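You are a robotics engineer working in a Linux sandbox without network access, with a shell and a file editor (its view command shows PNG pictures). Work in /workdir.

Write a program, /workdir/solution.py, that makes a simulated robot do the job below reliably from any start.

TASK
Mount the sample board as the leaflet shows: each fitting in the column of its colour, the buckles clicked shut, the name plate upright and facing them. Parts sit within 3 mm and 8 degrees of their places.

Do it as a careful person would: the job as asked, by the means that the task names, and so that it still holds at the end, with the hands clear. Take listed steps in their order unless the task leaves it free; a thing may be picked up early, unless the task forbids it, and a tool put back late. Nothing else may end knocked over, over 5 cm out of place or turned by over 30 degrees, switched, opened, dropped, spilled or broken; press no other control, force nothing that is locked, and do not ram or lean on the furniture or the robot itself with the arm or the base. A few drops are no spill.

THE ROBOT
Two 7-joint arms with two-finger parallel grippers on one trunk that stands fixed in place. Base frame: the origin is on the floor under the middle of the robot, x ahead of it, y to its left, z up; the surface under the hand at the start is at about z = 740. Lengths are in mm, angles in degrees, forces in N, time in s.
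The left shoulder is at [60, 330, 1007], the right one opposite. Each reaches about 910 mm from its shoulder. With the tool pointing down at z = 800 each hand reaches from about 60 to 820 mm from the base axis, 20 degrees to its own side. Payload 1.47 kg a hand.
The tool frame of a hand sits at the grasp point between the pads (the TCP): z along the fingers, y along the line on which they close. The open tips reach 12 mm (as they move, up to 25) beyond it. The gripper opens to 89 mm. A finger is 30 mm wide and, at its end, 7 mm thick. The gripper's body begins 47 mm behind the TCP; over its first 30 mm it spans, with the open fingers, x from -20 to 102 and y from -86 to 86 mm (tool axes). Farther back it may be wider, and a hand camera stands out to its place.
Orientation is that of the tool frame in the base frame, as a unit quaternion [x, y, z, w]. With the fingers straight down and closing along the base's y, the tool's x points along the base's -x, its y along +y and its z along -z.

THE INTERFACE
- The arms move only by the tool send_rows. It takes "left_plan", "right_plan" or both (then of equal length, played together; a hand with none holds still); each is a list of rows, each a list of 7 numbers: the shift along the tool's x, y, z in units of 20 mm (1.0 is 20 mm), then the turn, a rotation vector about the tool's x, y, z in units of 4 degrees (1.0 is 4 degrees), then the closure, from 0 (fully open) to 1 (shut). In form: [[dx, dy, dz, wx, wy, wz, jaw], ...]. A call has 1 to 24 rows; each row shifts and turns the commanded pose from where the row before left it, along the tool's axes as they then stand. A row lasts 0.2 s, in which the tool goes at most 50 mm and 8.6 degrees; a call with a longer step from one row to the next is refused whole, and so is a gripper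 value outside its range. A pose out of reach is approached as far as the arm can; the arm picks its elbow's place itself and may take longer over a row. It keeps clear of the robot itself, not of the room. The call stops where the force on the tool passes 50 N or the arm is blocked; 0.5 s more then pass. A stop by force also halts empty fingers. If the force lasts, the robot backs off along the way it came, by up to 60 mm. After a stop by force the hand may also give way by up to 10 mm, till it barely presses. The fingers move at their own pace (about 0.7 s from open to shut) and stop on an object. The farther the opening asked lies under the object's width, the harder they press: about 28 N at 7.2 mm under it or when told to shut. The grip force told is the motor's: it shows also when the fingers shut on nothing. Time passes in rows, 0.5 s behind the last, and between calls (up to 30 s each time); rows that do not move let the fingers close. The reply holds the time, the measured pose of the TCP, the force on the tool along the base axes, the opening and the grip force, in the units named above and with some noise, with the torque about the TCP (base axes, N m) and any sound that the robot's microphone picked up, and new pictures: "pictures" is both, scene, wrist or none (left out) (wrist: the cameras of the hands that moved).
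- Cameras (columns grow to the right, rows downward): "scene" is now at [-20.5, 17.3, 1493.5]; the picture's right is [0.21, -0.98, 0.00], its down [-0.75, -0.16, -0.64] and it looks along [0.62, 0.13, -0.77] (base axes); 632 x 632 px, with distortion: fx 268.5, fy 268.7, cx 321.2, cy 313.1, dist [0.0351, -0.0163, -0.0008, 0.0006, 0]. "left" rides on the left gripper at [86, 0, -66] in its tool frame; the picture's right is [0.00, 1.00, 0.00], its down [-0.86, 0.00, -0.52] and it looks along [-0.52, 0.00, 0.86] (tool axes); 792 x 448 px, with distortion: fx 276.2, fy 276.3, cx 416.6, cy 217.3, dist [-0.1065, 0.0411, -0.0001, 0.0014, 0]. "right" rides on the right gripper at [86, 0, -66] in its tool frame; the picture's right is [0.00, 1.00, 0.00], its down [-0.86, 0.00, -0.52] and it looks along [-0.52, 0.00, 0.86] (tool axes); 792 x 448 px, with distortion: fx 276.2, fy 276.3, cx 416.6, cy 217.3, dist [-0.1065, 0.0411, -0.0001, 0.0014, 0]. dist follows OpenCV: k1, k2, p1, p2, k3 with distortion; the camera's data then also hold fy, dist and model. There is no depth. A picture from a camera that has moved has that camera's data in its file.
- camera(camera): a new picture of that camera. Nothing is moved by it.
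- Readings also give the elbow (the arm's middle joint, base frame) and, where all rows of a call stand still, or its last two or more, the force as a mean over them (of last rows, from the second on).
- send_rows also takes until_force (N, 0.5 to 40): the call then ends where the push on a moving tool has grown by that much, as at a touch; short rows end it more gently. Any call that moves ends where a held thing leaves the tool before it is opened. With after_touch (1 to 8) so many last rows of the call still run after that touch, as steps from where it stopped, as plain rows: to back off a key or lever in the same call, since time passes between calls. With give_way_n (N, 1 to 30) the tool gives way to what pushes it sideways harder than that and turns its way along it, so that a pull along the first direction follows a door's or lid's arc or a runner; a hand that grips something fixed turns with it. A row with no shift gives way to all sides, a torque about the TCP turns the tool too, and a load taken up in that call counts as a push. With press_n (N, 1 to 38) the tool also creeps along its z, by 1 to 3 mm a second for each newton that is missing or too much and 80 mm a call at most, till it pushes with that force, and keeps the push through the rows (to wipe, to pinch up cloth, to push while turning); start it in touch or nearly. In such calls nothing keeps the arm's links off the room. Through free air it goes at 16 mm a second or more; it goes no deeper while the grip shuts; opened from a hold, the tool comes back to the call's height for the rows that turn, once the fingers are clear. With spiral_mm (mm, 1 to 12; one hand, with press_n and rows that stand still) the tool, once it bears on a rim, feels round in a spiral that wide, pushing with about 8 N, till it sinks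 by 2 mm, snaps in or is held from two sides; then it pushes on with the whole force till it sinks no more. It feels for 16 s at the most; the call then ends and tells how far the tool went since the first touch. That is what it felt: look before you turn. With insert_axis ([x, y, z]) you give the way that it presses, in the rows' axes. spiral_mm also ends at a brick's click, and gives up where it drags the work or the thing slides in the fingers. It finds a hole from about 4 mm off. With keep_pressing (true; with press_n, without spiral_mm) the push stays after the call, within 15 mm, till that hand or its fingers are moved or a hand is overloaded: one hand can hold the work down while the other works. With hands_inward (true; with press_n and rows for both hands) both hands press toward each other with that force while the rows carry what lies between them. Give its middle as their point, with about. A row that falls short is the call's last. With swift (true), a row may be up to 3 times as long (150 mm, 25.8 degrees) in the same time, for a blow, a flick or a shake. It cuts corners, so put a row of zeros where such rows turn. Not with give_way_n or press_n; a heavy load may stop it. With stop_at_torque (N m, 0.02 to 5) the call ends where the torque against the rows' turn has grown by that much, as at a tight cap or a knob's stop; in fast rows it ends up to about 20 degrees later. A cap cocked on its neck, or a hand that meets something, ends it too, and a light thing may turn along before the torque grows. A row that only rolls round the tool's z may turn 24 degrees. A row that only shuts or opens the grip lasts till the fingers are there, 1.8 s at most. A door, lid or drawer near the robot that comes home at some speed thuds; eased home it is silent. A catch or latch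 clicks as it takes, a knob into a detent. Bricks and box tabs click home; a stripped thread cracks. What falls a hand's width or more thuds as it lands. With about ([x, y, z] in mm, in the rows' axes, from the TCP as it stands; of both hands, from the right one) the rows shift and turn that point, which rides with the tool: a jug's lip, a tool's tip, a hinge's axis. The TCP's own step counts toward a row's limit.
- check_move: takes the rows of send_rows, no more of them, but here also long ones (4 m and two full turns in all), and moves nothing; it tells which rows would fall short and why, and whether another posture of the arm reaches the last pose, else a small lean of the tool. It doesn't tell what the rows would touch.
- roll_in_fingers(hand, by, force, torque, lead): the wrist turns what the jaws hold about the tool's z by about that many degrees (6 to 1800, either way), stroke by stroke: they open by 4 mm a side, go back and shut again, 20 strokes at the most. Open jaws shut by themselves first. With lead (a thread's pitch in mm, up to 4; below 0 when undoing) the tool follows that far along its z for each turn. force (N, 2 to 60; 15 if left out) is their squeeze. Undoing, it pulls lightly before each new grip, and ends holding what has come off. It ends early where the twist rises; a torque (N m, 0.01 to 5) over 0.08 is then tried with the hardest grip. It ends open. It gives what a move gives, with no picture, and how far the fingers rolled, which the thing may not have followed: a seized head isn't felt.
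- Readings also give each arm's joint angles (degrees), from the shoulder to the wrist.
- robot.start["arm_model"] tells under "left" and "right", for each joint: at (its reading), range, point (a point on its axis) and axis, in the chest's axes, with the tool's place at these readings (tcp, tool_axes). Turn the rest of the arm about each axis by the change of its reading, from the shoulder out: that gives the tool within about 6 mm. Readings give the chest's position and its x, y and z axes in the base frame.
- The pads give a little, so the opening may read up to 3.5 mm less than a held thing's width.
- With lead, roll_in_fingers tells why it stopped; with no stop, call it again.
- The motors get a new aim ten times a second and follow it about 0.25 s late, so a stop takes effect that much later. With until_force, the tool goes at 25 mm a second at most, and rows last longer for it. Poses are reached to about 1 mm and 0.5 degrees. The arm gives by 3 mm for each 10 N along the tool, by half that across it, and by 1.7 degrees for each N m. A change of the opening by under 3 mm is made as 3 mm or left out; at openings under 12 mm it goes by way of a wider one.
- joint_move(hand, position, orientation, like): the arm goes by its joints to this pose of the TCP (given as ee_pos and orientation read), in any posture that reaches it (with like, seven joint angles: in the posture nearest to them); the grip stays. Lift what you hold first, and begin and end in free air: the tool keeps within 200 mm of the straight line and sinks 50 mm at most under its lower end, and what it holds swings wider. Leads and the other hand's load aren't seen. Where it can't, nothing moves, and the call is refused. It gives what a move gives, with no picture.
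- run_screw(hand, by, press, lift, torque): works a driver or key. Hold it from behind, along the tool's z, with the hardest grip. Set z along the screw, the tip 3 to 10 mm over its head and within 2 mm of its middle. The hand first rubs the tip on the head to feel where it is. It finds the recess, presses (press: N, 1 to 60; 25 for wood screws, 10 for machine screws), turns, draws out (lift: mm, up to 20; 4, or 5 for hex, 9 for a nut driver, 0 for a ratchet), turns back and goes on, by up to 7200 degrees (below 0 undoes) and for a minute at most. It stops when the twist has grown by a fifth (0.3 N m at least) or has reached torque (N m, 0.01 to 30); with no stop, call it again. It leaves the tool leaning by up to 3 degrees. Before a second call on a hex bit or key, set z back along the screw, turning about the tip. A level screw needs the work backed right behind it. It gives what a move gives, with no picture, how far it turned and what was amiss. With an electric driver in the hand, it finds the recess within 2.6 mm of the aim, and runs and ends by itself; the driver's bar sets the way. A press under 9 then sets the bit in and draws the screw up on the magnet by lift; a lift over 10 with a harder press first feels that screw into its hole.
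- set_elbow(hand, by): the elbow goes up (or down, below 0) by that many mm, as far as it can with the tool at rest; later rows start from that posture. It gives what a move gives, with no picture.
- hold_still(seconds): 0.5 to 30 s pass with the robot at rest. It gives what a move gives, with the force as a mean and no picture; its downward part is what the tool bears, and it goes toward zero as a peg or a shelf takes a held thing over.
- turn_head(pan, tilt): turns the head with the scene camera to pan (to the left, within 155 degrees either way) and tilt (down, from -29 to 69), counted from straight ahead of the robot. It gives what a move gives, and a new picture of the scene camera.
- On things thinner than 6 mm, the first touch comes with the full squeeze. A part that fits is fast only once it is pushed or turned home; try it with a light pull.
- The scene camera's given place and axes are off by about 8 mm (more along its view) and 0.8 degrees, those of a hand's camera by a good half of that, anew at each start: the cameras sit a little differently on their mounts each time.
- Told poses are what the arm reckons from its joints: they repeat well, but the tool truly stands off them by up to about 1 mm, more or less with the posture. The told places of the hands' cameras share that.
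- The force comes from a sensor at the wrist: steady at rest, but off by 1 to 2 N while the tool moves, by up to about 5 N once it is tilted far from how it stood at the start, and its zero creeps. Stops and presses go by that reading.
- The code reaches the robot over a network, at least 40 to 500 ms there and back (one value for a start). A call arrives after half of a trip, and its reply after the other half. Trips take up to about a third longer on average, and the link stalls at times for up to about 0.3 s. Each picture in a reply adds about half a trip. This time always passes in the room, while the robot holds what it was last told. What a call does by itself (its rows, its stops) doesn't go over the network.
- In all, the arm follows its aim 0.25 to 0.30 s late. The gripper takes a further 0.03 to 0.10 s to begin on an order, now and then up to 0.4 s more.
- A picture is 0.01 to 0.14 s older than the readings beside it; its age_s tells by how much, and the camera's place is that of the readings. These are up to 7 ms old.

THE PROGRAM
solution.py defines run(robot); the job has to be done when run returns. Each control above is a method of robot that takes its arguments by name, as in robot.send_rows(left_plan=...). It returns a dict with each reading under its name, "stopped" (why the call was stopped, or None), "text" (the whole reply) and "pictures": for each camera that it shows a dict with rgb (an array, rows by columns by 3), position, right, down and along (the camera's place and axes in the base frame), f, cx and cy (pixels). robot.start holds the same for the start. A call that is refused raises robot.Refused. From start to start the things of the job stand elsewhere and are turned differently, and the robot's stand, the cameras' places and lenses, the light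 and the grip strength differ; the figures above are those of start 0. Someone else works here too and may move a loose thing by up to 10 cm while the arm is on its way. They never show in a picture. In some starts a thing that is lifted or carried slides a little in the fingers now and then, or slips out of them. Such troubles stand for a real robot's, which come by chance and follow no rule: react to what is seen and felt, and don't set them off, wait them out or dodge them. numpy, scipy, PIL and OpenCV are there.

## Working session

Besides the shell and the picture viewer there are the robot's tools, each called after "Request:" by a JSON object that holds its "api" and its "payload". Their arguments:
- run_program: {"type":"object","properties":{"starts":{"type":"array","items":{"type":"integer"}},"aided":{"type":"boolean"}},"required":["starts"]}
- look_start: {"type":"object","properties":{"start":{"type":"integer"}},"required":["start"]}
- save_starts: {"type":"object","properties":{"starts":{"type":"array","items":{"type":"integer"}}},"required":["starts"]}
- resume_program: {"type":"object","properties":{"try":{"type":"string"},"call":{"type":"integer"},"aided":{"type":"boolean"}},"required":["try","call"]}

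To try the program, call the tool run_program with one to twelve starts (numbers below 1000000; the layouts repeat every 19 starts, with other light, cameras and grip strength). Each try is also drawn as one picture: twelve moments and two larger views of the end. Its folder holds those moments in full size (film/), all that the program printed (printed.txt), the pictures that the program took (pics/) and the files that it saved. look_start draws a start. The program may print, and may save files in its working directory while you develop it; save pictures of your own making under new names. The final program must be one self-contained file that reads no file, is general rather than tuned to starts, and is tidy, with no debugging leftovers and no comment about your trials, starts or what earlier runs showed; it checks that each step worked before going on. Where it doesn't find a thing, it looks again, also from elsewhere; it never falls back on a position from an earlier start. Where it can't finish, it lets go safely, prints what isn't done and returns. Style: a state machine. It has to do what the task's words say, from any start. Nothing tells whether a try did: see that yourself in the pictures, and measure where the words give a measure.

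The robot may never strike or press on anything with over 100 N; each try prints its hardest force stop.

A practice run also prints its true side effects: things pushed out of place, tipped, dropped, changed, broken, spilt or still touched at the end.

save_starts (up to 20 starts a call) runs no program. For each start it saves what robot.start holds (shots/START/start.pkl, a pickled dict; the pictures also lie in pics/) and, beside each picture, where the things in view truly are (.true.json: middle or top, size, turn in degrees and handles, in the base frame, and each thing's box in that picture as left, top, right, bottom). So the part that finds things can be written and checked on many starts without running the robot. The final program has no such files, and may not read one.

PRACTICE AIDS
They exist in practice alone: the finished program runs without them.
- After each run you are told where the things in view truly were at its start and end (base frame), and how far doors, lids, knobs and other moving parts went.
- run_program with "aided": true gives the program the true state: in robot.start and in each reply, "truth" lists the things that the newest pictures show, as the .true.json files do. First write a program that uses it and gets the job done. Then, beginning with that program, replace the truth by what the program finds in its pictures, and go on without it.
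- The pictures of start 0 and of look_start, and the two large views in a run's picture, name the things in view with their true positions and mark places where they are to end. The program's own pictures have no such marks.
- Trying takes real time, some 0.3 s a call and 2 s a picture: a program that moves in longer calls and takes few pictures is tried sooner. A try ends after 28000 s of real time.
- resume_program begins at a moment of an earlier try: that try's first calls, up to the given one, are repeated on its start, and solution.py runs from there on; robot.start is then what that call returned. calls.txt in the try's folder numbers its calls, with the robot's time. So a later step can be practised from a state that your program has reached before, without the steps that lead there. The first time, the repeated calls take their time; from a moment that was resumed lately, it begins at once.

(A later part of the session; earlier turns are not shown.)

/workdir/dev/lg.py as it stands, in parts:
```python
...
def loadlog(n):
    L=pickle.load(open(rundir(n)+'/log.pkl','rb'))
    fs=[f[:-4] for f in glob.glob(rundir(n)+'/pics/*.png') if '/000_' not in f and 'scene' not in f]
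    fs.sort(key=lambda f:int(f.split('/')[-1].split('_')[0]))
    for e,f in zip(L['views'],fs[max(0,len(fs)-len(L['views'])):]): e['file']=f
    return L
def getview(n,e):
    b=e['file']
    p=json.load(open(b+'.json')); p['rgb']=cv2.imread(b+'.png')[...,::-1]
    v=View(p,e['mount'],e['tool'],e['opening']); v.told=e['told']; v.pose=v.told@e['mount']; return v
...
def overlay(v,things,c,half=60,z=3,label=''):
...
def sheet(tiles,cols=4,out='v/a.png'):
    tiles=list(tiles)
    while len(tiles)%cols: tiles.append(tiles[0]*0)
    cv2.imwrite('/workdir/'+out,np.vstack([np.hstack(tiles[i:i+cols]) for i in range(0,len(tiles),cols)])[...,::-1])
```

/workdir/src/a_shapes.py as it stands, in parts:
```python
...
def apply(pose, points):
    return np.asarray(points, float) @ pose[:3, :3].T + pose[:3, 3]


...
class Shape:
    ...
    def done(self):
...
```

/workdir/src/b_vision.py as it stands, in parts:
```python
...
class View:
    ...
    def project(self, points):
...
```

```bash
cd /workdir && ls runs/ runs/006*/ && cut -c1-230 runs/006*/printed.txt | head -230
```

```text
runs/:
002_start0
003_start0
004_start0
005_start0
006_start0

runs/006_start0/:
calls.txt
film
film.png
log.pkl
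pics
printed.txt
solution.py
[0-4] t=10 cpu=0.0 clear_arms  left J=[-26, -30, -1, 148, 0, 62, -140]
[4-4] t=10 cpu=0.8 find_board  left J=[-26, -30, -1, 148, 0, 62, -140]
[4-35] t=88 cpu=4.2 calibrate  left J=[-26, -30, -1, 148, -1, 63, -140]
    STOP 38 send_rows stopped in row 1 (right hand): the force on the tool passed its limit at 68 N (the readings are from after the stop); the commanded pose is now the measured one
    STOP 39 send_rows stopped in row 4 (right hand): the force on the tool passed its limit at 50 N (the readings are from after the stop); the commanded pose is now the measured one
    STOP 40 send_rows stopped in row 6 (right hand): the force on the tool passed its limit at 50 N (the readings are from after the stop); the commanded pose is now the measured one
[35-64] t=149 cpu=2.7 survey  left J=[-17, 54, 2, 38, -2, 87, -164]
    board [587.04  69.52 756.     0.     0.     0.04] leaflet [820.44 169.38 740.     0.     0.    -8.96] clutter 928
    left [-1.51 -1.16 -2.92  0.21  0.06 -0.15] -0.02
    right [ 0.94  1.87 -8.93 -0.13 -0.55  0.38] 0.38
    name plate [ 735.12 -223.68  740.   -102.66] 0.953 845.097
    white barrel lock [ 760.45 -339.74  740.   -102.26] 0.904 0.146
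    purple barrel lock [415.73   2.53 740.   120.71] 1.022 0.033
    orange barrel lock [ 506.39 -224.13  740.    173.12] 1.008 0.03
    white cord end [595.19 272.09 740.     0.  ] 0.905 0.0
    purple cord end [ 552.11 -283.25  740.      0.  ] 1.012 0.0
    orange cord end [ 532.71 -318.05  740.      0.  ] 0.995 0.0
    white strap ring [462.26 550.46 740.   -58.75] 0.957 0.0
    purple strap ring [594.45 542.21 740.   120.73] 0.915 0.0
    orange strap ring [667.03 524.27 740.   -29.04] 1.021 0.0
    white strap slider [ 595.44 -218.62  740.    117.79] 0.985 0.0
    purple strap slider [736.05 326.76 740.   120.46] 0.868 0.0
    orange strap slider [425.1  331.85 740.    70.55] 0.836 0.0
    white buckle housing [526.89 349.14 740.     9.04] 0.77 0.0
    purple buckle housing [ 578.05 -135.55  740.    -15.41] 0.878 0.0
    orange buckle housing [476.8  431.45 740.   -16.83] 0.929 0.0
    white buckle prong [470.58 268.74 740.     3.05] 0.932 0.0
    purple buckle prong [ 434.39 -176.1   740.      7.18] 0.892 0.0
    orange buckle prong [ 652.54 -302.44  740.     17.63] 0.926 0.0
[64-67] t=158 cpu=0.4 approach name plate right J=[14, 52, -9, 61, 8, 68, -162]
    plan RELAY [535.  -5. 756.] cost 9.342 gripyaw 90 pitch 0 open 22.0 facing 845.097 [ 734.91 -223.5   740.     -0.     -0.   -103.13]
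    grasped [ 0.82 -1.78  0.    0.    0.   -0.26] 0.593 9.9 10.0 [  -0.86   -0.73   38.59  127.3  -126.9     0.08]
[67-75] t=171 cpu=0.1 grasp name plate right J=[15, 54, -10, 64, 9, 63, -162]
[75-78] t=178 cpu=0.4 approach name plate right J=[29, 57, -38, 60, 33, 72, 8]
    plan RELAY [535.  -5. 756.] cost 9.78 gripyaw 270 pitch 0 open 22.0 facing 845.097 [ 734.45 -225.48  740.     -0.     -0.   -103.28]
    grasped [ 0.22 -0.92  0.    0.    0.    0.08] 0.66 9.9 10.0 [ -0.64   1.16  39.88 127.3  127.01   0.22]
[78-86] t=191 cpu=0.1 grasp name plate right J=[30, 59, -38, 63, 35, 68, 7]
[86-89] t=199 cpu=0.3 approach name plate right J=[16, 46, -10, 71, 8, 64, -161]
    plan RELAY [535.  -5. 756.] cost 13.78 gripyaw 90 pitch 0 open 22.0 facing 845.097 [ 734.84 -225.99  740.     -0.     -0.   -103.31]
    grasped [ 0.99 -1.38  0.    0.    0.   -0.09] 0.509 9.9 10.0 [ -21.05   -1.29   38.6  -127.32  127.17   -0.39]
[89-98] t=211 cpu=0.1 grasp name plate right J=[17, 49, -11, 72, 9, 60, -162]
[98-101] t=219 cpu=0.4 approach name plate right J=[34, 54, -42, 69, 34, 70, 6]
    plan RELAY [535.  -5. 756.] cost 13.78 gripyaw 270 pitch 0 open 22.0 facing 845.097 [ 734.12 -226.8   740.     -0.     -0.   -103.22]
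    grasped [ 0.35 -1.32  0.    0.    0.   -0.16] 0.743 9.9 10.0 [  20.24    1.19   39.33 -127.3  -127.18   -0.39]
[101-105] t=226 cpu=0.1 grasp name plate right J=[33, 58, -38, 71, 36, 63, 5]
[105-107] t=232 cpu=0.0 carry name plate right J=[55, 32, -24, 105, 17, 46, -68]
[107-110] t=236 cpu=0.0 set_down name plate right J=[55, 30, -25, 105, 16, 48, -68]
[110-115] t=248 cpu=0.3 approach name plate left J=[10, 32, 29, 98, -18, 54, -43]
    plan mounts cost 1.778 gripyaw 90 pitch 0 open 22.0 facing 845.097 [533.7   -4.74 756.     0.     0.    -0.2 ]
    grasped [-0.26 -0.38  0.    0.    0.   -0.35] 0.653 9.9 10.0 [   0.52    0.68   39.48  127.01 -127.22    0.36]
[115-122] t=258 cpu=0.1 grasp name plate left J=[11, 33, 28, 100, -19, 52, -43]
[122-125] t=266 cpu=0.1 approach name plate left J=[38, 28, -3, 100, 2, 52, 123]
    plan mounts cost 1.516 gripyaw 270 pitch 0 open 22.0 facing 845.097 [533.54  -4.81 756.     0.     0.    -0.63]
    grasped [-0.89 -0.23  0.    0.    0.   -0.36] 0.514 9.9 10.0 [ -0.31  -0.31  39.38 127.09 127.3    0.36]
[125-133] t=277 cpu=0.1 grasp name plate left J=[38, 30, -3, 101, 2, 49, 123]
[133-135] t=280 cpu=0.2 approach name plate left J=[37, 26, -4, 103, 2, 51, 122]
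    plan mounts cost 5.067 gripyaw 270 pitch 0 open 22.0 facing 845.097 [532.68  -4.78 756.     0.     0.    -0.94]
    grasped [-0.57 -0.6   0.    0.    0.    0.11] 0.438 9.9 10.0 [-20.91  -0.34  39.16 127.28 126.95   0.36]
[135-142] t=290 cpu=0.1 grasp name plate left J=[37, 28, -4, 104, 2, 48, 121]
[142-144] t=292 cpu=0.1 approach name plate left J=[40, 30, -3, 97, 2, 53, 124]
    plan mounts cost 5.071 gripyaw 270 pitch 0 open 22.0 facing 845.097 [532.31  -4.55 756.     0.     0.    -0.91]
    grasped [-0.03  0.01  0.    0.    0.   -0.05] 0.627 9.9 10.0 [ 19.64  -0.25  38.89 127.13 127.1    0.36]
[144-151] t=302 cpu=0.1 grasp name plate left J=[40, 32, -3, 98, 2, 51, 124]
[151-154] t=310 cpu=0.1 approach name plate left J=[12, 34, 30, 96, -20, 55, -42]
    plan mounts cost 5.513 gripyaw 90 pitch 0 open 22.0 facing 845.097 [532.02  -5.02 756.     0.     0.    -1.06]
    grasped [-0.09 -0.13  0.    0.    0.   -0.2 ] 0.491 9.9 10.0 [ -20.34    0.37   39.38  127.41 -127.14    0.  ]
[154-162] t=321 cpu=0.1 grasp name plate left J=[13, 35, 29, 96, -21, 54, -42]
[162-164] t=323 cpu=0.1 approach name plate left J=[8, 30, 30, 102, -18, 53, -46]
    plan mounts cost 5.069 gripyaw 90 pitch 0 open 22.0 facing 845.097 [531.95  -4.6  756.     0.     0.    -1.33]
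    grasped [-0.35 -0.36  0.    0.    0.    0.1 ] 0.733 9.9 10.0 [  20.28    0.44   39.18  127.2  -127.36   -0.  ]
[164-169] t=331 cpu=0.1 grasp name plate left J=[9, 34, 28, 104, -21, 47, -44]
[169-171] t=336 cpu=0.0 carry name plate left J=[8, 58, 23, 58, -20, 67, -61]
    board [-0.06  0.37  0.23  0.07  0.03  0.07]
    in hand [-0.25  0.13  0.    0.    0.   -0.08] 0.395 9.9
    aligned True [ 0.05  0.09 11.2   0.17 -0.11 -0.12]
    seated [ 0.25  0.09  0.8  -0.07 -0.03 -0.12] [0.6 0.1 0.8] [-0.02, 0.1, 0.01]
[171-177] t=345 cpu=0.1 seat name plate left J=[8, 57, 22, 58, -20, 68, -61]
    verify [ 0.35  0.45 -0.    0.   -0.   -0.1 ] 0.784
[177-179] t=348 cpu=0.1 verify name plate left J=[8, 56, 23, 57, -20, 71, -62]
[179-183] t=358 cpu=0.3 approach white barrel lock right J=[-4, 58, 7, 49, -6, 73, -76]
    plan mounts cost 1.023 gripyaw 0 pitch 0 open 28.0 facing 0.146 [ 761.49 -338.42  740.     -0.     -0.   -102.26]
    grasped [-0.9  -0.23  0.    0.    0.    0.  ] 0.35 15.8 16 [ -0.92  -1.41  34.58  -0.27 179.77  -0.17]
[183-191] t=370 cpu=0.1 grasp white barrel lock right J=[-4, 60, 7, 52, -7, 68, -75]
[191-194] t=375 cpu=0.1 approach white barrel lock right J=[-5, 58, 10, 50, -9, 72, -90]
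    plan mounts cost 1.217 gripyaw 15 pitch 0 open 28.0 facing 0.146 [ 761.2  -338.75  740.     -0.     -0.   -102.26]
    grasped [ 0.81 -0.89  0.    0.    0.    0.  ] 0.368 15.5 16 [  -1.19    0.85   35.28   23.52 -178.46   -0.  ]
[194-202] t=388 cpu=0.1 grasp white barrel lock right J=[-5, 60, 10, 52, -9, 69, -90]
[202-205] t=396 cpu=0.3 approach white barrel lock right J=[8, 59, -20, 50, 18, 74, 95]
    plan mounts cost 1.756 gripyaw 180 pitch 0 open 28.0 facing 0.146 [ 760.46 -339.23  740.     -0.     -0.   -102.26]
    grasped [0.21 0.97 0.   0.   0.   0.  ] 0.408 15.8 16 [ -1.04   0.15  34.58 179.84   0.13  -0.03]
[205-212] t=406 cpu=0.1 grasp white barrel lock right J=[9, 60, -19, 54, 18, 69, 94]
[212-214] t=409 cpu=0.1 approach white barrel lock right J=[7, 58, -17, 50, 15, 73, 81]
    plan mounts cost 2.117 gripyaw 195 pitch 0 open 28.0 facing 0.146 [ 760.34 -339.65  740.     -0.     -0.   -102.26]
    grasped [-0.09  1.    0.    0.    0.    0.  ] 0.416 15.5 16 [ -0.83   0.77  36.08 178.21  23.49   0.09]
[214-220] t=418 cpu=0.0 grasp white barrel lock right J=[8, 60, -17, 54, 16, 68, 80]
[220-222] t=423 cpu=0.2 approach white barrel lock right J=[-3, 57, 5, 50, -4, 72, -47]
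    plan mounts cost 2.34 gripyaw -30 pitch 0 open 28.0 facing 0.146 [ 760.26 -338.98  740.     -0.     -0.   -102.26]
    grasped [-1.08 -1.07  0.    0.    0.    0.  ] 0.343 15.8 16 [ -0.81  -0.63  34.68  46.66 173.59   0.09]
[222-230] t=434 cpu=0.1 grasp white barrel lock right J=[-3, 59, 5, 54, -4, 67, -47]
[230-232] t=437 cpu=0.3 approach white barrel lock right J=[-2, 57, 3, 50, -2, 72, -32]
    plan mounts cost 2.821 gripyaw -45 pitch 0 open 28.0 facing 0.146 [ 760.81 -339.55  740.     -0.     -0.   -102.26]
    grasped [-1.08 -1.21  0.    0.    0.    0.  ] 0.331 15.8 16 [  -0.72    0.61   35.18  -69.03 -166.22    0.25]
[232-238] t=446 cpu=0.0 grasp white barrel lock right J=[-2, 59, 3, 53, -2, 68, -32]
[238-240] t=453 cpu=0.2 approach white barrel lock right J=[9, 59, -23, 50, 20, 74, 124]
    plan mounts cost 3.315 gripyaw 150 pitch 0 open 28.0 facing 0.146 [ 760.66 -340.45  740.     -0.     -0.   -102.26]
    grasped [0.76 0.67 0.   0.   0.   0.  ] 0.295 15.8 16 [  -1.93   -0.59   32.28 -173.59   46.66    0.09]
[240-246] t=463 cpu=0.0 grasp white barrel lock right J=[10, 61, -22, 53, 21, 69, 123]
[246-248] t=466 cpu=0.2 approach white barrel lock right J=[10, 60, -24, 50, 22, 74, 138]
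    plan mounts cost 3.72 gripyaw 135 pitch 0 open 28.0 facing 0.146 [ 760.2  -340.73  740.     -0.     -0.   -102.26]
    grasped [1.06 0.79 0.   0.   0.   0.  ] 0.365 15.8 16 [ -0.94   0.49  35.18 166.17 -68.82  -0.28]
[248-257] t=481 cpu=0.1 grasp white barrel lock right J=[12, 62, -27, 52, 25, 70, 137]
[257-260] t=489 cpu=0.2 approach white barrel lock right J=[-4, 58, 7, 50, -6, 73, -61]
    plan mounts cost 3.778 gripyaw -15 pitch 0 open 28.0 facing 0.146 [ 761.09 -341.06  740.     -0.     -0.   -102.26]
    grasped [-1.24 -0.26  0.    0.    0.    0.  ] 0.347 15.8 16 [ -0.67  -1.46  35.07  23.42 178.36   0.37]
[260-269] t=504 cpu=0.1 grasp white barrel lock right J=[-4, 59, 7, 53, -6, 68, -61]
[269-271] t=508 cpu=0.1 approach white barrel lock right J=[-1, 58, 0, 49, 0, 73, -19]
    plan mounts cost 3.579 gripyaw -60 pitch 0 open 28.0 facing 0.146 [ 761.85 -340.74  740.     -0.     -0.   -102.26]
    grasped [-1.32 -0.11  0.    0.    0.    0.  ] 0.242 15.8 16 [  -1.17   -0.25   34.88  -90.65 -155.49    0.25]
[271-279] t=520 cpu=0.1 grasp white barrel lock right J=[-1, 60, 0, 52, 0, 68, -19]
[279-281] t=524 cpu=0.2 approach white barrel lock right J=[3, 59, -9, 48, 8, 74, 38]
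    plan mounts cost 3.78 gripyaw 240 pitch 0 open 28.0 facing 0.146 [ 761.71 -341.82  740.     -0.     -0.   -102.26]
    grasped [-0.65  0.19  0.    0.    0.    0.  ] 0.381 15.8 16 [  -0.45   -0.13   34.88 -155.52  -90.1     0.34]
[281-291] t=538 cpu=0.1 grasp white barrel lock right J=[3, 60, -9, 51, 8, 69, 38]
[291-295] t=545 cpu=0.3 approach white barrel lock right J=[7, 60, -18, 48, 16, 75, 97]
    plan mounts cost 3.974 gripyaw 210 pitch 0 open 28.0 facing 0.197 [ 760.52 -343.06  740.     -0.     -0.   -134.32]
    grasped [0.13 1.17 0.   0.   0.   0.  ] 0.393 15.8 16 [ -0.96   0.41  33.88 173.77  46.61  -0.33]
[295-302] t=555 cpu=0.1 grasp white barrel lock right J=[7, 61, -18, 52, 17, 69, 97]
[302-307] t=569 cpu=0.1 approach purple barrel lock left J=[-12, 22, 57, 123, -24, 48, -16]
    plan mounts cost 1.396 gripyaw 0 pitch 0 open 28.0 facing 0.246 [415.41   2.47 740.     0.     0.   104.19]
    grasped [-0.62 -0.2   0.    0.    0.    0.  ] 0.416 15.8 16 [   0.4     0.94   34.58    0.05 -179.98   -0.25]
[307-315] t=579 cpu=0.1 grasp purple barrel lock left J=[-7, 26, 51, 124, -30, 43, -12]
[315-318] t=587 cpu=0.3 approach purple barrel lock left J=[15, 14, 29, 123, -9, 45, 153]
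    plan mounts cost 1.979 gripyaw 180 pitch 0 open 28.0 facing 0.246 [414.82   3.67 740.     0.     0.   104.19]
    grasped [-0.02  1.06  0.    0.    0.    0.  ] 0.373 15.8 16 [   1.12   -0.49   34.58 -179.77    0.2     0.17]
[318-325] t=597 cpu=0.1 grasp purple barrel lock left J=[17, 18, 26, 125, -13, 39, 156]
[325-327] t=604 cpu=0.1 approach purple barrel lock left J=[-9, 20, 54, 123, -22, 47, -2]
    plan mounts cost 5.034 gripyaw 15 pitch 0 open 28.0 facing 0.246 [415.54   2.23 740.     0.     0.   104.19]
    grasped [-0.8  -0.13  0.    0.    0.    0.  ] 0.435 15.8 16 [ -0.4    0.47  35.48 -23.92 178.1    0.31]
[327-335] t=614 cpu=0.1 grasp purple barrel lock left J=[-4, 25, 48, 124, -27, 43, 1]
[335-337] t=617 cpu=0.2 approach purple barrel lock left J=[-13, 23, 59, 122, -27, 48, -29]
    plan mounts cost 4.837 gripyaw -15 pitch 0 open 28.0 facing 0.246 [414.79   2.01 740.     0.     0.   104.19]
    grasped [-0.55 -0.17  0.    0.    0.    0.  ] 0.377 15.8 16 [   0.43    1.1    35.68  -23.61 -178.35   -0.11]
[337-344] t=627 cpu=0.1 grasp purple barrel lock left J=[-10, 28, 55, 123, -33, 45, -25]
[344-347] t=635 cpu=0.1 approach purple barrel lock left J=[13, 14, 30, 123, -9, 45, 139]
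    plan mounts cost 6.113 gripyaw 165 pitch 0 open 28.0 facing 0.246 [414.77   2.99 740.     0.     0.   104.19]
    grasped [0.33 1.47 0.   0.   0.   0.  ] 0.322 15.8 16 [   1.26    0.17   35.49 -178.19   23.97   -0.47]
[347-354] t=645 cpu=0.1 grasp purple barrel lock left J=[16, 18, 27, 124, -13, 40, 141]
[354-356] t=651 cpu=0.1 approach purple barrel lock left J=[-11, 21, 56, 123, -23, 48, -16]
    plan mounts cost 7.041 gripyaw 0 pitch 0 open 28.0 facing 0.246 [414.36   2.14 740.     0.     0.   104.19]
    grasped [-0.67 -0.58  0.    0.    0.    0.  ] 0.416 15.8 16 [ -0.     0.55  34.98  -0.05 179.86   0.28]
[356-364] t=662 cpu=0.1 grasp purple barrel lock left J=[-8, 26, 52, 124, -30, 43, -12]
[364-367] t=670 cpu=0.1 approach purple barrel lock left J=[16, 14, 28, 124, -9, 45, 153]
    plan mounts cost 7.979 gripyaw 180 pitch 0 open 28.0 facing 0.246 [413.65   2.87 740.     0.     0.   104.19]
    grasped [-0.38  1.68  0.    0.    0.    0.  ] 0.399 15.8 16 [   1.24   -0.2    35.19 -179.96   -0.05   -0.51]
[367-375] t=680 cpu=0.1 grasp purple barrel lock left J=[18, 18, 25, 125, -12, 39, 155]
[375-384] t=709 cpu=0.7 approach purple barrel lock left J=[33, 12, 10, 124, -3, 45, -9]
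    plan mounts cost 5.484 gripyaw 195 pitch 0 open 28.0 facing 0.647 [413.92   1.51 740.     0.     0.   -68.49]
    grasped [-0.   -0.28  0.    0.    0.    0.  ] 0.37 15.8 16 [  0.33   0.22  34.98 178.28  23.63   0.05]
[384-392] t=720 cpu=0.1 grasp purple barrel lock left J=[33, 16, 10, 125, -4, 39, -8]
[392-395] t=729 cpu=0.5 approach purple barrel lock right J=[26, 13, 18, 123, -6, 44, -64]
    plan RELAY [490.  25. 756.] cost 8.406 gripyaw 0 pitch 0 open 28.0 facing 0.647 [412.69   0.84 740.     0.     0.   -68.49]
    grasped [-0.18  1.49  0.    0.    0.    0.  ] 0.428 15.8 16 [   1.15   -0.71   34.88   -0.01 -179.97   -0.25]
[395-401] t=738 cpu=0.1 grasp purple barrel lock right J=[26, 17, 18, 125, -8, 39, -62]
[401-404] t=746 cpu=0.6 approach purple barrel lock right J=[43, 12, 0, 123, 0, 44, 112]
    plan RELAY [490.  25. 756.] cost 8.583 gripyaw 180 pitch 0 open 28.0 facing 0.647 [412.86   0.09 740.     0.     0.   -68.49]
    grasped [-0.76 -0.2   0.    0.    0.    0.  ] 0.477 15.8 16 [  0.25   0.48  35.38 179.94   0.14  -0.5 ]
[404-411] t=756 cpu=0.0 grasp purple barrel lock right J=[43, 16, 1, 125, 0, 38, 112]
[411-413] t=763 cpu=0.5 approach purple barrel lock right J=[24, 13, 19, 124, -6, 44, -49]
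    plan RELAY [490.  25. 756.] cost 9.359 gripyaw -15 pitch 0 open 28.0 facing 0.647 [411.44   0.54 740.     0.     0.   -68.49]
    grasped [-0.08  0.46  0.    0.    0.    0.  ] 0.311 15.8 16 [   1.31   -0.47   34.97  -23.99 -178.01    0.24]
[413-420] t=774 cpu=0.0 grasp purple barrel lock right J=[25, 17, 19, 125, -9, 39, -47]
[420-422] t=777 cpu=0.6 approach purple barrel lock right J=[20, 13, 23, 124, -8, 44, -78]
    plan RELAY [490.  25. 756.] cost 9.359 gripyaw 15 pitch 0 open 28.0 facing 0.647 [410.89   0.22 740.     0.     0.   -68.49]
    grasped [ 1.11 -0.09  0.    0.    0.    0.  ] 0.375 15.8 16 [ -0.46   1.23  35.48 -23.48 178.4    0.15]
[422-429] t=786 cpu=0.0 grasp purple barrel lock right J=[23, 17, 20, 125, -9, 39, -77]
[429-432] t=797 cpu=0.3 approach orange barrel lock left J=[51, 61, 0, 43, 0, 76, -166]
    plan mounts cost 0.568 gripyaw 180 pitch 0 open 28.0 facing 0.213 [ 505.81 -221.78  740.      0.      0.    142.37]
    grasped [-0.76 -0.    0.    0.    0.    0.  ] 0.49 15.5 16 [   0.36    0.23   35.98 -179.96    0.29   -0.4 ]
[432-444] t=815 cpu=0.1 grasp orange barrel lock left J=[51, 63, -1, 46, 1, 71, -167]
[444-446] t=817 cpu=0.1 approach orange barrel lock left J=[52, 62, -2, 42, 2, 76, -152]
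    plan mounts cost 0.85 gripyaw 195 pitch 0 open 28.0 facing 0.213 [ 505.38 -222.74  740.      0.      0.    142.37]
    grasped [-0.39 -0.23  0.    0.    0.    0.  ] 0.425 15.8 16 [  0.66  -0.49  34.78 178.35  23.53  -0.06]
[446-453] t=827 cpu=0.1 grasp orange barrel lock left J=[52, 63, -1, 46, 1, 71, -152]
[453-455] t=834 cpu=0.4 approach orange barrel lock left J=[60, 63, -24, 42, 22, 78, 6]
    plan mounts cost 1.315 gripyaw 0 pitch 0 open 28.0 facing 0.213 [ 506.72 -223.17  740.      0.      0.    142.37]
    grasped [-0.65 -0.33  0.    0.    0.    0.  ] 0.49 15.5 16 [ -0.53   0.12  34.98   0.46 179.93   0.34]
[455-462] t=844 cpu=0.1 grasp orange barrel lock left J=[60, 66, -22, 43, 21, 74, 7]
[462-464] t=847 cpu=0.1 approach orange barrel lock left J=[60, 64, -24, 40, 22, 78, 22]
    plan mounts cost 1.75 gripyaw 15 pitch 0 open 28.0 facing 0.213 [ 506.64 -223.26  740.      0.      0.    142.37]
    grasped [-0.28 -0.29  0.    0.    0.    0.  ] 0.487 15.8 16 [   0.31    0.45   34.78   23.52 -178.31    0.11]
[464-470] t=856 cpu=0.1 grasp orange barrel lock left J=[62, 66, -27, 44, 26, 74, 20]
[470-472] t=862 cpu=0.3 approach orange barrel lock left J=[52, 62, -4, 41, 3, 76, -137]
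    plan mounts cost 2.048 gripyaw 210 pitch 0 open 28.0 facing 0.213 [ 505.7  -222.79  740.      0.      0.    142.37]
    grasped [-0.07  0.39  0.    0.    0.    0.  ] 0.459 15.8 16 [   0.41    0.09   35.68 -173.58  -46.8     0.45]
[472-483] t=877 cpu=0.1 grasp orange barrel lock left J=[54, 63, -6, 47, 6, 71, -138]
[483-485] t=880 cpu=0.1 approach orange barrel lock left J=[54, 62, -7, 42, 6, 76, -124]
    plan mounts cost 2.454 gripyaw 225 pitch 0 open 28.0 facing 0.213 [ 505.51 -222.5   740.      0.      0.    142.37]
    grasped [0.1  0.52 0.   0.   0.   0.  ] 0.45 15.8 16 [ -0.67   0.65  35.78 166.22  68.99   0.17]
[485-495] t=896 cpu=0.1 grasp orange barrel lock left J=[54, 63, -6, 46, 5, 71, -123]
[495-497] t=902 cpu=0.3 approach orange barrel lock left J=[61, 64, -28, 41, 26, 79, 36]
    plan mounts cost 2.949 gripyaw 30 pitch 0 open 28.0 facing 0.213 [ 506.77 -222.15  740.      0.      0.    142.37]
    grasped [-0.64 -0.2   0.    0.    0.    0.  ] 0.459 15.8 16 [  -0.89    0.14   34.78   46.3  -173.79    0.11]
[497-505] t=914 cpu=0.1 grasp orange barrel lock left J=[62, 66, -28, 45, 27, 74, 35]
[505-507] t=920 cpu=0.2 approach orange barrel lock left J=[64, 67, -37, 39, 34, 81, 138]
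    plan mounts cost 2.678 gripyaw 135 pitch 0 open 28.0 facing 0.213 [ 506.23 -221.17  740.      0.      0.    142.37]
    grasped [ 0.41 -0.75  0.    0.    0.    0.  ] 0.444 15.8 16 [ -0.37  -0.32  36.18 166.4  -68.64   0.  ]
[507-513] t=929 cpu=0.1 grasp orange barrel lock left J=[66, 68, -40, 44, 38, 76, 136]
[513-515] t=936 cpu=0.1 approach orange barrel lock left J=[59, 63, -21, 41, 19, 78, -7]
    plan mounts cost 3.119 gripyaw -15 pitch 0 open 28.0 facing 0.213 [ 506.24 -221.73  740.      0.      0.    142.37]
    grasped [-0.5  -0.32  0.    0.    0.    0.  ] 0.471 15.8 16 [  -0.48    0.55   33.98  -23.62 -178.3     0.11]
[515-522] t=946 cpu=0.1 grasp orange barrel lock left J=[60, 65, -23, 45, 21, 73, -8]
[522-524] t=952 cpu=0.1 approach orange barrel lock left J=[54, 63, -9, 41, 8, 77, -109]
    plan mounts cost 3.362 gripyaw 240 pitch 0 open 28.0 facing 0.213 [ 505.51 -221.99  740.      0.      0.    142.37]
    grasped [-0.11 -0.3   0.    0.    0.    0.  ] 0.395 15.8 16 [   0.19    0.01   35.38 -155.97  -89.64   -0.06]
[524-531] t=963 cpu=0.1 grasp orange barrel lock left J=[54, 63, -8, 47, 7, 71, -109]
[531-533] t=967 cpu=0.1 approach orange barrel lock left J=[59, 62, -20, 44, 18, 76, -38]
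    plan mounts cost 3.5 gripyaw -45 pitch 0 open 28.0 facing 0.213 [ 505.63 -221.82  740.      0.      0.    142.37]
    grasped [-0.3   0.54  0.    0.    0.    0.  ] 0.472 15.8 16 [  -0.51    0.61   34.88  -68.58 -166.27    0.11]
[533-543] t=980 cpu=0.1 grasp orange barrel lock left J=[59, 64, -19, 45, 18, 73, -37]
[543-545] t=983 cpu=0.1 approach orange barrel lock left J=[59, 63, -20, 43, 18, 77, -23]
    plan mounts cost 3.405 gripyaw -30 pitch 0 open 28.0 facing 0.213 [ 505.3  -221.79  740.      0.      0.    142.37]
    grasped [-0.69  0.11  0.    0.    0.    0.  ] 0.436 15.8 16 [ -0.46   0.02  35.28  46.64 173.85   0.  ]
[545-551] t=992 cpu=0.0 grasp orange barrel lock left J=[60, 64, -22, 46, 21, 72, -24]
[551-553] t=998 cpu=0.9 approach white cord end left J=[10, 21, -5, 110, 2, 49, -175]
    plan RELAY [565. 115. 756.] cost 8.997 gripyaw 0 pitch 0 open 27.7 facing 0.0 [595.07 271.81 740.     0.     0.     0.  ]
    grasped [0.02 0.42 0.   0.   0.   0.  ] 0.433 14.9 15.7 [  -0.38   -0.37   26.38    0.18 -179.77   -0.  ]
[553-560] t=1008 cpu=0.0 grasp white cord end left J=[2, 26, 4, 112, -3, 42, -172]
[560-562] t=1011 cpu=0.8 approach white cord end left J=[3, 21, 3, 110, -1, 48, -158]
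    plan RELAY [565. 115. 756.] cost 10.653 gripyaw 15 pitch 0 open 27.7 facing 0.0 [595.12 272.89 740.     0.     0.     0.  ]
    grasped [0.65 0.77 0.   0.   0.   0.  ] 0.472 15.5 15.7 [ -1.24   0.4   26.38 -23.41 178.47   0.54]
```

View /workdir/start0/pics/000_scene.png

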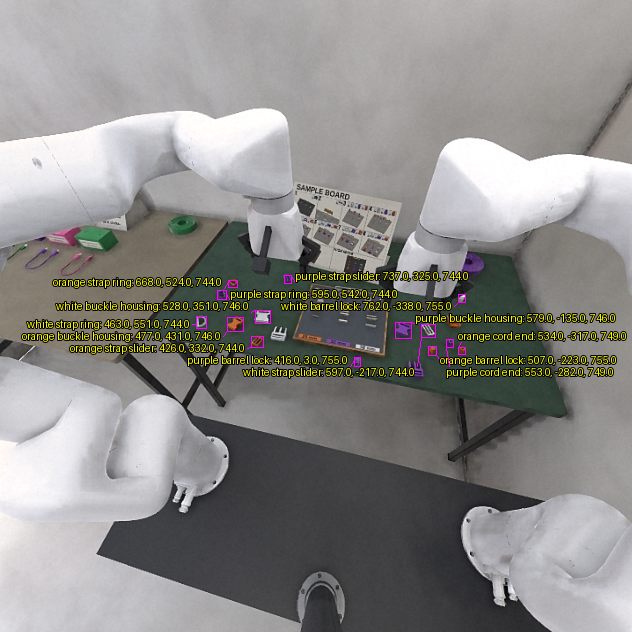

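```bash
cd /workdir && ls -la v/ dev/ && cut -c1-200 runs/006*/printed.txt | tail -95
```

```text
dev/:
total 52
drwxr-xr-x 2 agent agent 4096 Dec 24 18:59 .
drwxr-xr-x 9 agent agent 4096 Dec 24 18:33 ..
-rw-r--r-- 1 agent agent 3323 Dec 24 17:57 base.py
-rw-r--r-- 1 agent agent 1252 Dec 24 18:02 board0.pkl
-rw-r--r-- 1 agent agent 1150 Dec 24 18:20 colstat.py
-rw-r--r-- 1 agent agent 5515 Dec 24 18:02 fitboard.py
-rw-r--r-- 1 agent agent 2175 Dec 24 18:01 geo.py
-rw-r--r-- 1 agent agent 1753 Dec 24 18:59 lg.py
-rw-r--r-- 1 agent agent  527 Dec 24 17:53 mont.py
-rw-r--r-- 1 agent agent  355 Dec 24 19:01 t1.py
-rw-r--r-- 1 agent agent 2052 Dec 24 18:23 t_fit.py
-rw-r--r-- 1 agent agent 2269 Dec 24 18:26 t_id.py

v/:
total 18116
drwxr-xr-x 2 agent agent    4096 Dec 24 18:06 .
drwxr-xr-x 9 agent agent    4096 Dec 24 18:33 ..
-rw-r--r-- 1 agent agent 1099694 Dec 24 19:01 a.png
-rw-r--r-- 1 agent agent 2475684 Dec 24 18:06 b.png
-rw-r--r-- 1 agent agent 2686193 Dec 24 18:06 c.png
-rw-r--r-- 1 agent agent 2836186 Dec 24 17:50 m0.png
-rw-r--r-- 1 agent agent 2506756 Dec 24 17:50 m1.png
-rw-r--r-- 1 agent agent 2778125 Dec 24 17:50 m2.png
-rw-r--r-- 1 agent agent 1606653 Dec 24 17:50 s0_left.png
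-rw-r--r-- 1 agent agent 1063716 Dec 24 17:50 s0_right.png
-rw-r--r-- 1 agent agent 1468814 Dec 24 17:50 s0_scene.png
[747-749] t=1304 cpu=0.1 verify purple cord end left J=[27, 52, -4, 63, 4, 65, -158]
[749-754] t=1320 cpu=0.8 approach orange cord end right J=[-8, 10, 9, 126, -2, 44, 138]
    plan RELAY [ 520. -155.  740.] cost 9.213 gripyaw 45 pitch 0 open 27.7 facing 0.0 [ 532.77 -318.29  740.      0.      0.      0.  ]
    grasped [ 0.91 -0.37  0.    0.    0.    0.  ] 0.636 15.5 15.7 [  -0.16   -0.52   26.98   68.77 -166.34   -0.  ]
[754-761] t=1329 cpu=0.0 grasp orange cord end right J=[-10, 16, 11, 128, -5, 36, 140]
[761-763] t=1333 cpu=0.9 approach orange cord end right J=[-11, 10, 13, 126, -3, 43, 124]
    plan RELAY [ 520. -155.  740.] cost 10.984 gripyaw 60 pitch 0 open 27.7 facing 0.0 [ 533.37 -318.82  740.      0.      0.      0.  ]
    grasped [ 0.39 -0.44  0.    0.    0.    0.  ] 0.713 14.9 15.7 [  0.14  -0.06  27.48 -90.1  155.56   0.18]
[763-768] t=1340 cpu=0.0 grasp orange cord end right J=[-9, 21, 10, 127, -7, 33, 126]
[768-770] t=1344 cpu=0.0 carry orange cord end right J=[4, 23, 17, 123, -12, 35, 149]
[770-773] t=1348 cpu=0.0 set_down orange cord end right J=[3, 21, 18, 123, -10, 38, 148]
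[773-777] t=1363 cpu=0.4 approach orange cord end left J=[40, 48, 11, 67, -9, 66, 96]
    plan mounts cost 1.673 gripyaw 225 pitch 0 open 27.7 facing 0.0 [ 521.23 -153.73  740.      0.      0.      0.1 ]
    grasped [-0.89  0.96  0.    0.    0.    0.  ] 0.59 15.5 15.7 [   0.1    -0.36   26.68 -166.14  -68.95    0.36]
[777-785] t=1374 cpu=0.0 grasp orange cord end left J=[40, 51, 10, 71, -9, 59, 96]
[785-787] t=1378 cpu=0.2 approach orange cord end left J=[38, 48, 13, 68, -10, 65, 81]
    plan mounts cost 0.707 gripyaw 210 pitch 0 open 27.7 facing 0.0 [ 520.24 -152.46  740.      0.      0.      0.1 ]
    grasped [-0.19  0.48  0.    0.    0.    0.  ] 0.6 15.2 15.7 [   0.05   -0.53   26.18 -173.83  -46.27    0.18]
[787-793] t=1387 cpu=0.0 grasp orange cord end left J=[37, 51, 14, 71, -12, 59, 82]
[793-795] t=1389 cpu=0.3 approach orange cord end left J=[36, 47, 16, 69, -13, 65, 68]
    plan mounts cost 0.783 gripyaw 195 pitch 0 open 27.7 facing 0.0 [ 519.72 -151.99  740.      0.      0.      0.1 ]
    grasped [ 0.44 -0.15  0.    0.    0.    0.  ] 0.673 15.5 15.7 [   0.17   -0.06   26.78 -178.33  -23.6    -0.36]
[795-801] t=1398 cpu=0.0 grasp orange cord end left J=[36, 50, 15, 72, -14, 59, 68]
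[801-803] t=1401 cpu=0.2 approach orange cord end left J=[35, 48, 18, 69, -15, 65, 54]
    plan mounts cost 0.857 gripyaw 180 pitch 0 open 27.7 facing 0.0 [ 519.69 -151.85  740.      0.      0.      0.1 ]
    grasped [0.41 0.7  0.   0.   0.   0.  ] 0.735 15.5 15.7 [   0.56   -0.4    26.58 -179.89   -0.02   -0.18]
[803-808] t=1408 cpu=0.0 grasp orange cord end left J=[34, 54, 19, 72, -18, 56, 56]
[808-810] t=1415 cpu=0.0 carry orange cord end left J=[22, 45, -8, 79, 6, 56, 148]
    board [ 0.24  0.46 -0.09 -0.04 -0.03 -0.  ]
    in hand [ 0.86 -0.41  0.   -0.    0.    0.  ] 0.475 15.5
    aligned True [ 0.09 -0.17 16.59 -0.02 -0.01 -0.23]
    seated [ 0.09  0.03 -0.01 -0.02 -0.01 -0.23] [0.9 0.3 1.2] [-0.02, 0.12, 0.01]
[810-818] t=1427 cpu=0.1 seat orange cord end left J=[23, 45, -8, 79, 7, 57, 148]
    verify [-0.35 -0.13 -0.   -0.   -0.    3.24] 0.929
[818-820] t=1429 cpu=0.1 verify orange cord end left J=[23, 43, -8, 78, 7, 59, 148]
[820-822] t=1434 cpu=0.1 approach white strap ring left J=[-6, 9, -24, 129, 6, 43, 88]
    plan mounts cost 1.35 gripyaw 0 pitch 0 open 59.0 facing 0.0 [462.45 551.44 740.     0.     0.   -58.75]
    grasped [-0.18  0.42  0.    0.    0.    0.05] 0.811 46.9 47.0 [  -2.54   -0.36   24.89    0.06 -179.74   -0.02]
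[822-826] t=1440 cpu=0.1 grasp white strap ring left J=[-8, 20, -20, 131, 14, 31, 82]
[826-829] t=1453 cpu=0.0 carry white strap ring left J=[15, 55, 28, 68, -26, 62, -136]
    board [-0.22  0.89  0.06  0.1   0.04  0.05]
    in hand [ 0.44  0.23 -0.   -0.    0.   -0.48] 0.657 46.9
    aligned False [-0.01  0.87 10.04  0.11  0.1  -0.26]
    seated [-0.01 -0.23  0.34  0.11  0.21 -0.26] [0.9 0.5 1.2] [-0.04, 0.1, 0.02]
[829-840] t=1468 cpu=0.1 seat white strap ring left J=[15, 54, 28, 67, -25, 64, -136]
    verify [ 0.19  0.25 -0.   -0.    0.    0.29] 0.888
[840-842] t=1470 cpu=0.1 verify white strap ring left J=[15, 53, 28, 66, -25, 66, -136]
[842-844] t=1475 cpu=0.3 approach purple strap ring left J=[-23, 28, 2, 100, -1, 52, -78]
    plan mounts cost 0.554 gripyaw 0 pitch 0 open 53.0 facing 0.0 [594.69 542.39 740.     0.     0.   122.35]
    grasped [-0.33 -0.2   0.    0.    0.    0.43] 0.798 40.9 41.0 [ -3.95   0.25  26.38   0.26 180.     0.  ]
[844-849] t=1483 cpu=0.1 grasp purple strap ring left J=[-23, 36, 2, 102, -2, 42, -78]
[849-851] t=1490 cpu=0.0 carry purple strap ring left J=[3, 46, 29, 86, -25, 55, -141]
    board [-0.09  0.95 -0.32  0.05  0.01  0.04]
    in hand [-0.83  0.05  0.01  0.   -0.    0.32] 0.562 40.9
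    aligned False [ 0.6  -0.43  7.83 -0.16 -0.24  0.18]
    seated [ 0.7   0.17  0.13 -0.16 -0.24  0.18] [1.2 0.2 1.4] [-0.02, 0.15, 0.02]
[851-862] t=1506 cpu=0.1 seat purple strap ring left J=[2, 45, 30, 85, -25, 56, -142]
    verify [ 0.07  0.15 -0.    0.   -0.   -0.51] 0.832
[862-864] t=1508 cpu=0.1 verify purple strap ring left J=[2, 43, 30, 85, -24, 59, -142]
[864-867] t=1519 cpu=0.1 approach orange strap ring left J=[5, 44, -32, 81, 25, 62, 120]
    plan mounts cost 2.21 gripyaw 0 pitch 0 open 46.0 facing 0.0 [667.4  524.46 740.     0.     0.   -29.45]
    grasped [-0.6  0.1  0.   0.   0.   0. ] 0.703 34.0 34.0 [  -2.95    0.05   26.29   -0.16 -179.78   -0.09]
[867-872] t=1527 cpu=0.1 grasp orange strap ring left J=[3, 50, -29, 83, 28, 54, 117]
[872-875] t=1539 cpu=0.0 carry orange strap ring left J=[-8, 39, 29, 96, -23, 50, -149]
    board [ 0.01  0.8  -0.21  0.05  0.04  0.04]
    in hand [ 0.24  0.15 -0.   -0.    0.   -0.33] 0.53 34.0
    aligned True [ 0.18 -0.1   9.26 -0.22  0.3   0.27]
    seated [ 0.08  0.2   0.26 -0.22  0.3   0.16] [0.8 0.3 0.9] [-0.01, 0.11, 0.02]
[875-882] t=1548 cpu=0.1 seat orange strap ring left J=[-8, 38, 29, 96, -22, 52, -150]
    verify [ 0.28  0.52 -0.   -0.    0.    0.82] 0.831
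[882-884] t=1550 cpu=0.1 verify orange strap ring left J=[-9, 36, 30, 95, -21, 54, -150]
[884-887] t=1558 cpu=0.3 approach white strap slider right J=[18, 23, -7, 108, 4, 49, -108]
    plan mounts cost 1.806 gripyaw 180 pitch 0 open 58.0 facing 0.0 [ 595.41 -218.15  740.      0.      0.    117.53]
    grasped [-1.23  0.75  0.    0.    0.   -0.17] 0.695 45.9 46.0 [   0.88   -0.37   25.18 -179.78   -0.19    0.21]
[887-893] t=1567 cpu=0.1 grasp white strap slider right J=[17, 28, -6, 110, 4, 42, -108]
[893-896] t=1575 cpu=0.1 approach white strap slider right J=[45, 27, -36, 108, 20, 51, 60]
    plan mounts cost 2.573 gripyaw 0 pitch 0 open 58.0 facing 0.0 [ 594.38 -218.76  740.      0.      0.    117.26]
    grasped [-0.17 -0.44  0.    0.    0.   -0.24] 0.851 45.9 46.0 [  0.59   0.27  24.68  -0.08 179.8   -0.19]
[896-900] t=1581 cpu=0.1 grasp white strap slider right J=[42, 36, -32, 110, 28, 42, 56]
[900-903] t=1592 cpu=0.0 carry white strap slider right J=[22, 40, 10, 91, -8, 50, -145]
    board [-0.32 -0.48 -0.16  0.03  0.08 -0.04]
    in hand [-0.12 -0.46  0.   -0.01 -0.   -0.8 ] 0.476 45.9
    aligned True [ 0.05 -0.17 10.82 -0.03 -0.04 -0.05]
    seated [-0.25  0.23  7.42 -0.03 -0.04 -0.05] [-1.2 -0.8  0.3] [0.12, -0.08, -0.01]
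    board [-0.16 -0.5   0.17  0.02  0.08 -0.03]
    in hand [ 0.6  -0.3   0.   -0.   -0.    0.27] 0.658 45.9
    aligned True [ 0.19  0.05 10.98  0.09 -0.27 -0.02]
    seated [ 0.09  0.25  7.18 -0.03 -0.16 -0.14] [-1.  -0.9  0.2] [0.14, -0.09, 0.0]
    board [-0.3  -0.45 -0.17  0.02  0.05 -0.03]
    in hand [-0.71 -0.16  0.   -0.    0.   -0.25] 0.654 45.9
    aligned True [ 0.13 -0.18 11.21 -0.02  0.21 -0.39]
    seated [-0.07 -0.18  7.51 -0.14  0.21 -0.39] [-1.3 -1.1 -0.1] [0.15, -0.09, -0.01]
[903-924] t=1618 cpu=0.3 seat white strap slider right J=[21, 40, 11, 90, -9, 51, -145]
Not mounted: white barrel lock, purple barrel lock, orange barrel lock, white cord end, white strap slider, purple strap slider, orange strap slider, white buckle housing, purple buckle housing, orang
[924-926] t=1625 cpu=0.0 finish white strap slider right J=[-13, -31, -13, 148, -7, 63, -133]
```

```bash
cd /workdir && cat > dev/t2.py <<'EOF'
exec(open('/workdir/dev/lg.py').read())
L=loadlog(6); tiles=[]; done=set()
for e in L['views']:
    if e['state'] in('seat',) and e['part'] not in done:
        done.add(e['part'])
        v=getview(6,e); p=PART[e['part']]
        P=e['tool']@e['held']
        v.rgb=255*(v.rgb/255)**0.6
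        tiles.append(overlay(v,[],v.project(apply(P,p.shape.middle)),85,2,f"{e['call']} {e['part']}"))
for e in L['views']:
    if e['state'] in('grasp',) and e['part'] not in done:
        done.add(e['part'])
        v=getview(6,e); p=PART[e['part']]
        P=e['parts'][e['part']][0]
        v.rgb=255*(v.rgb/255)**0.6
        tiles.append(overlay(v,[],v.project(apply(P,p.shape.middle)),85,2,f"{e['call']} {e['part']}"))
sheet(tiles[:12])
EOF
python dev/t2.py
```

```text
(no output)
```

View /workdir/v/a.png

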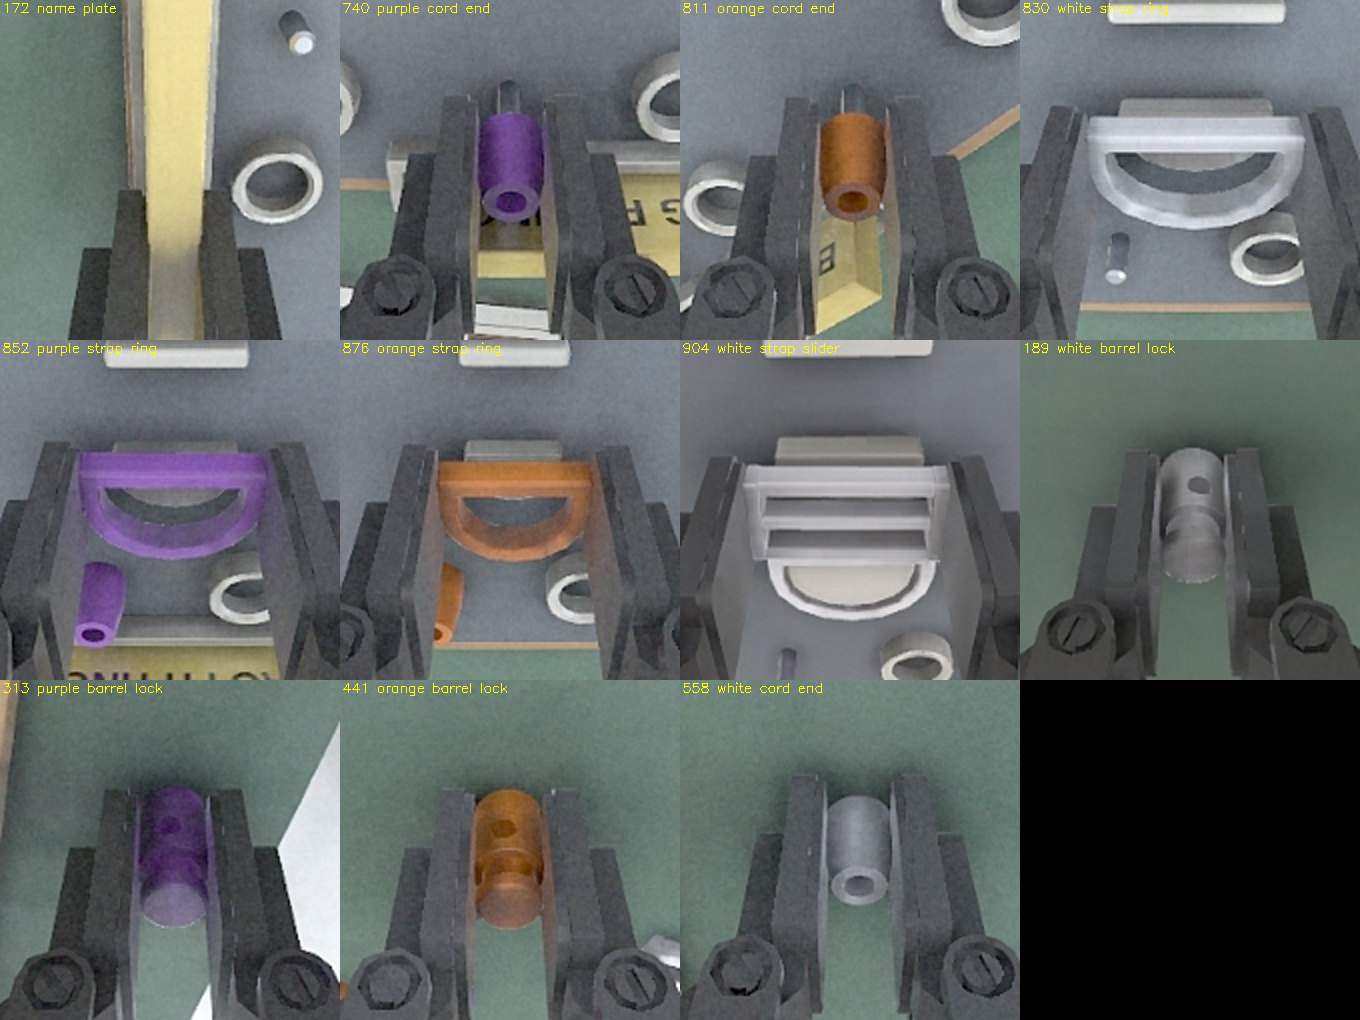

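```bash
cd /workdir && cat > dev/t3.py <<'EOF'
exec(open('/workdir/dev/lg.py').read())
L=loadlog(6); tiles=[]
for e in L['views']:
    if e['call'] in (189,313,441,904,811,830):
        v=getview(6,e); p=PART[e['part']]
        P=e['parts'][e['part']][0] if e['state']=='grasp' else e['tool']@e['held']
        v.rgb=255*np.clip(v.rgb/170,0,1)**0.7
        tiles.append(overlay(v,[],v.project(apply(P,p.shape.middle)),56,6,f"{e['call']} {e['part']}"))
sheet(tiles[:6],3)
EOF
python dev/t3.py
```

```text
(no output)
```

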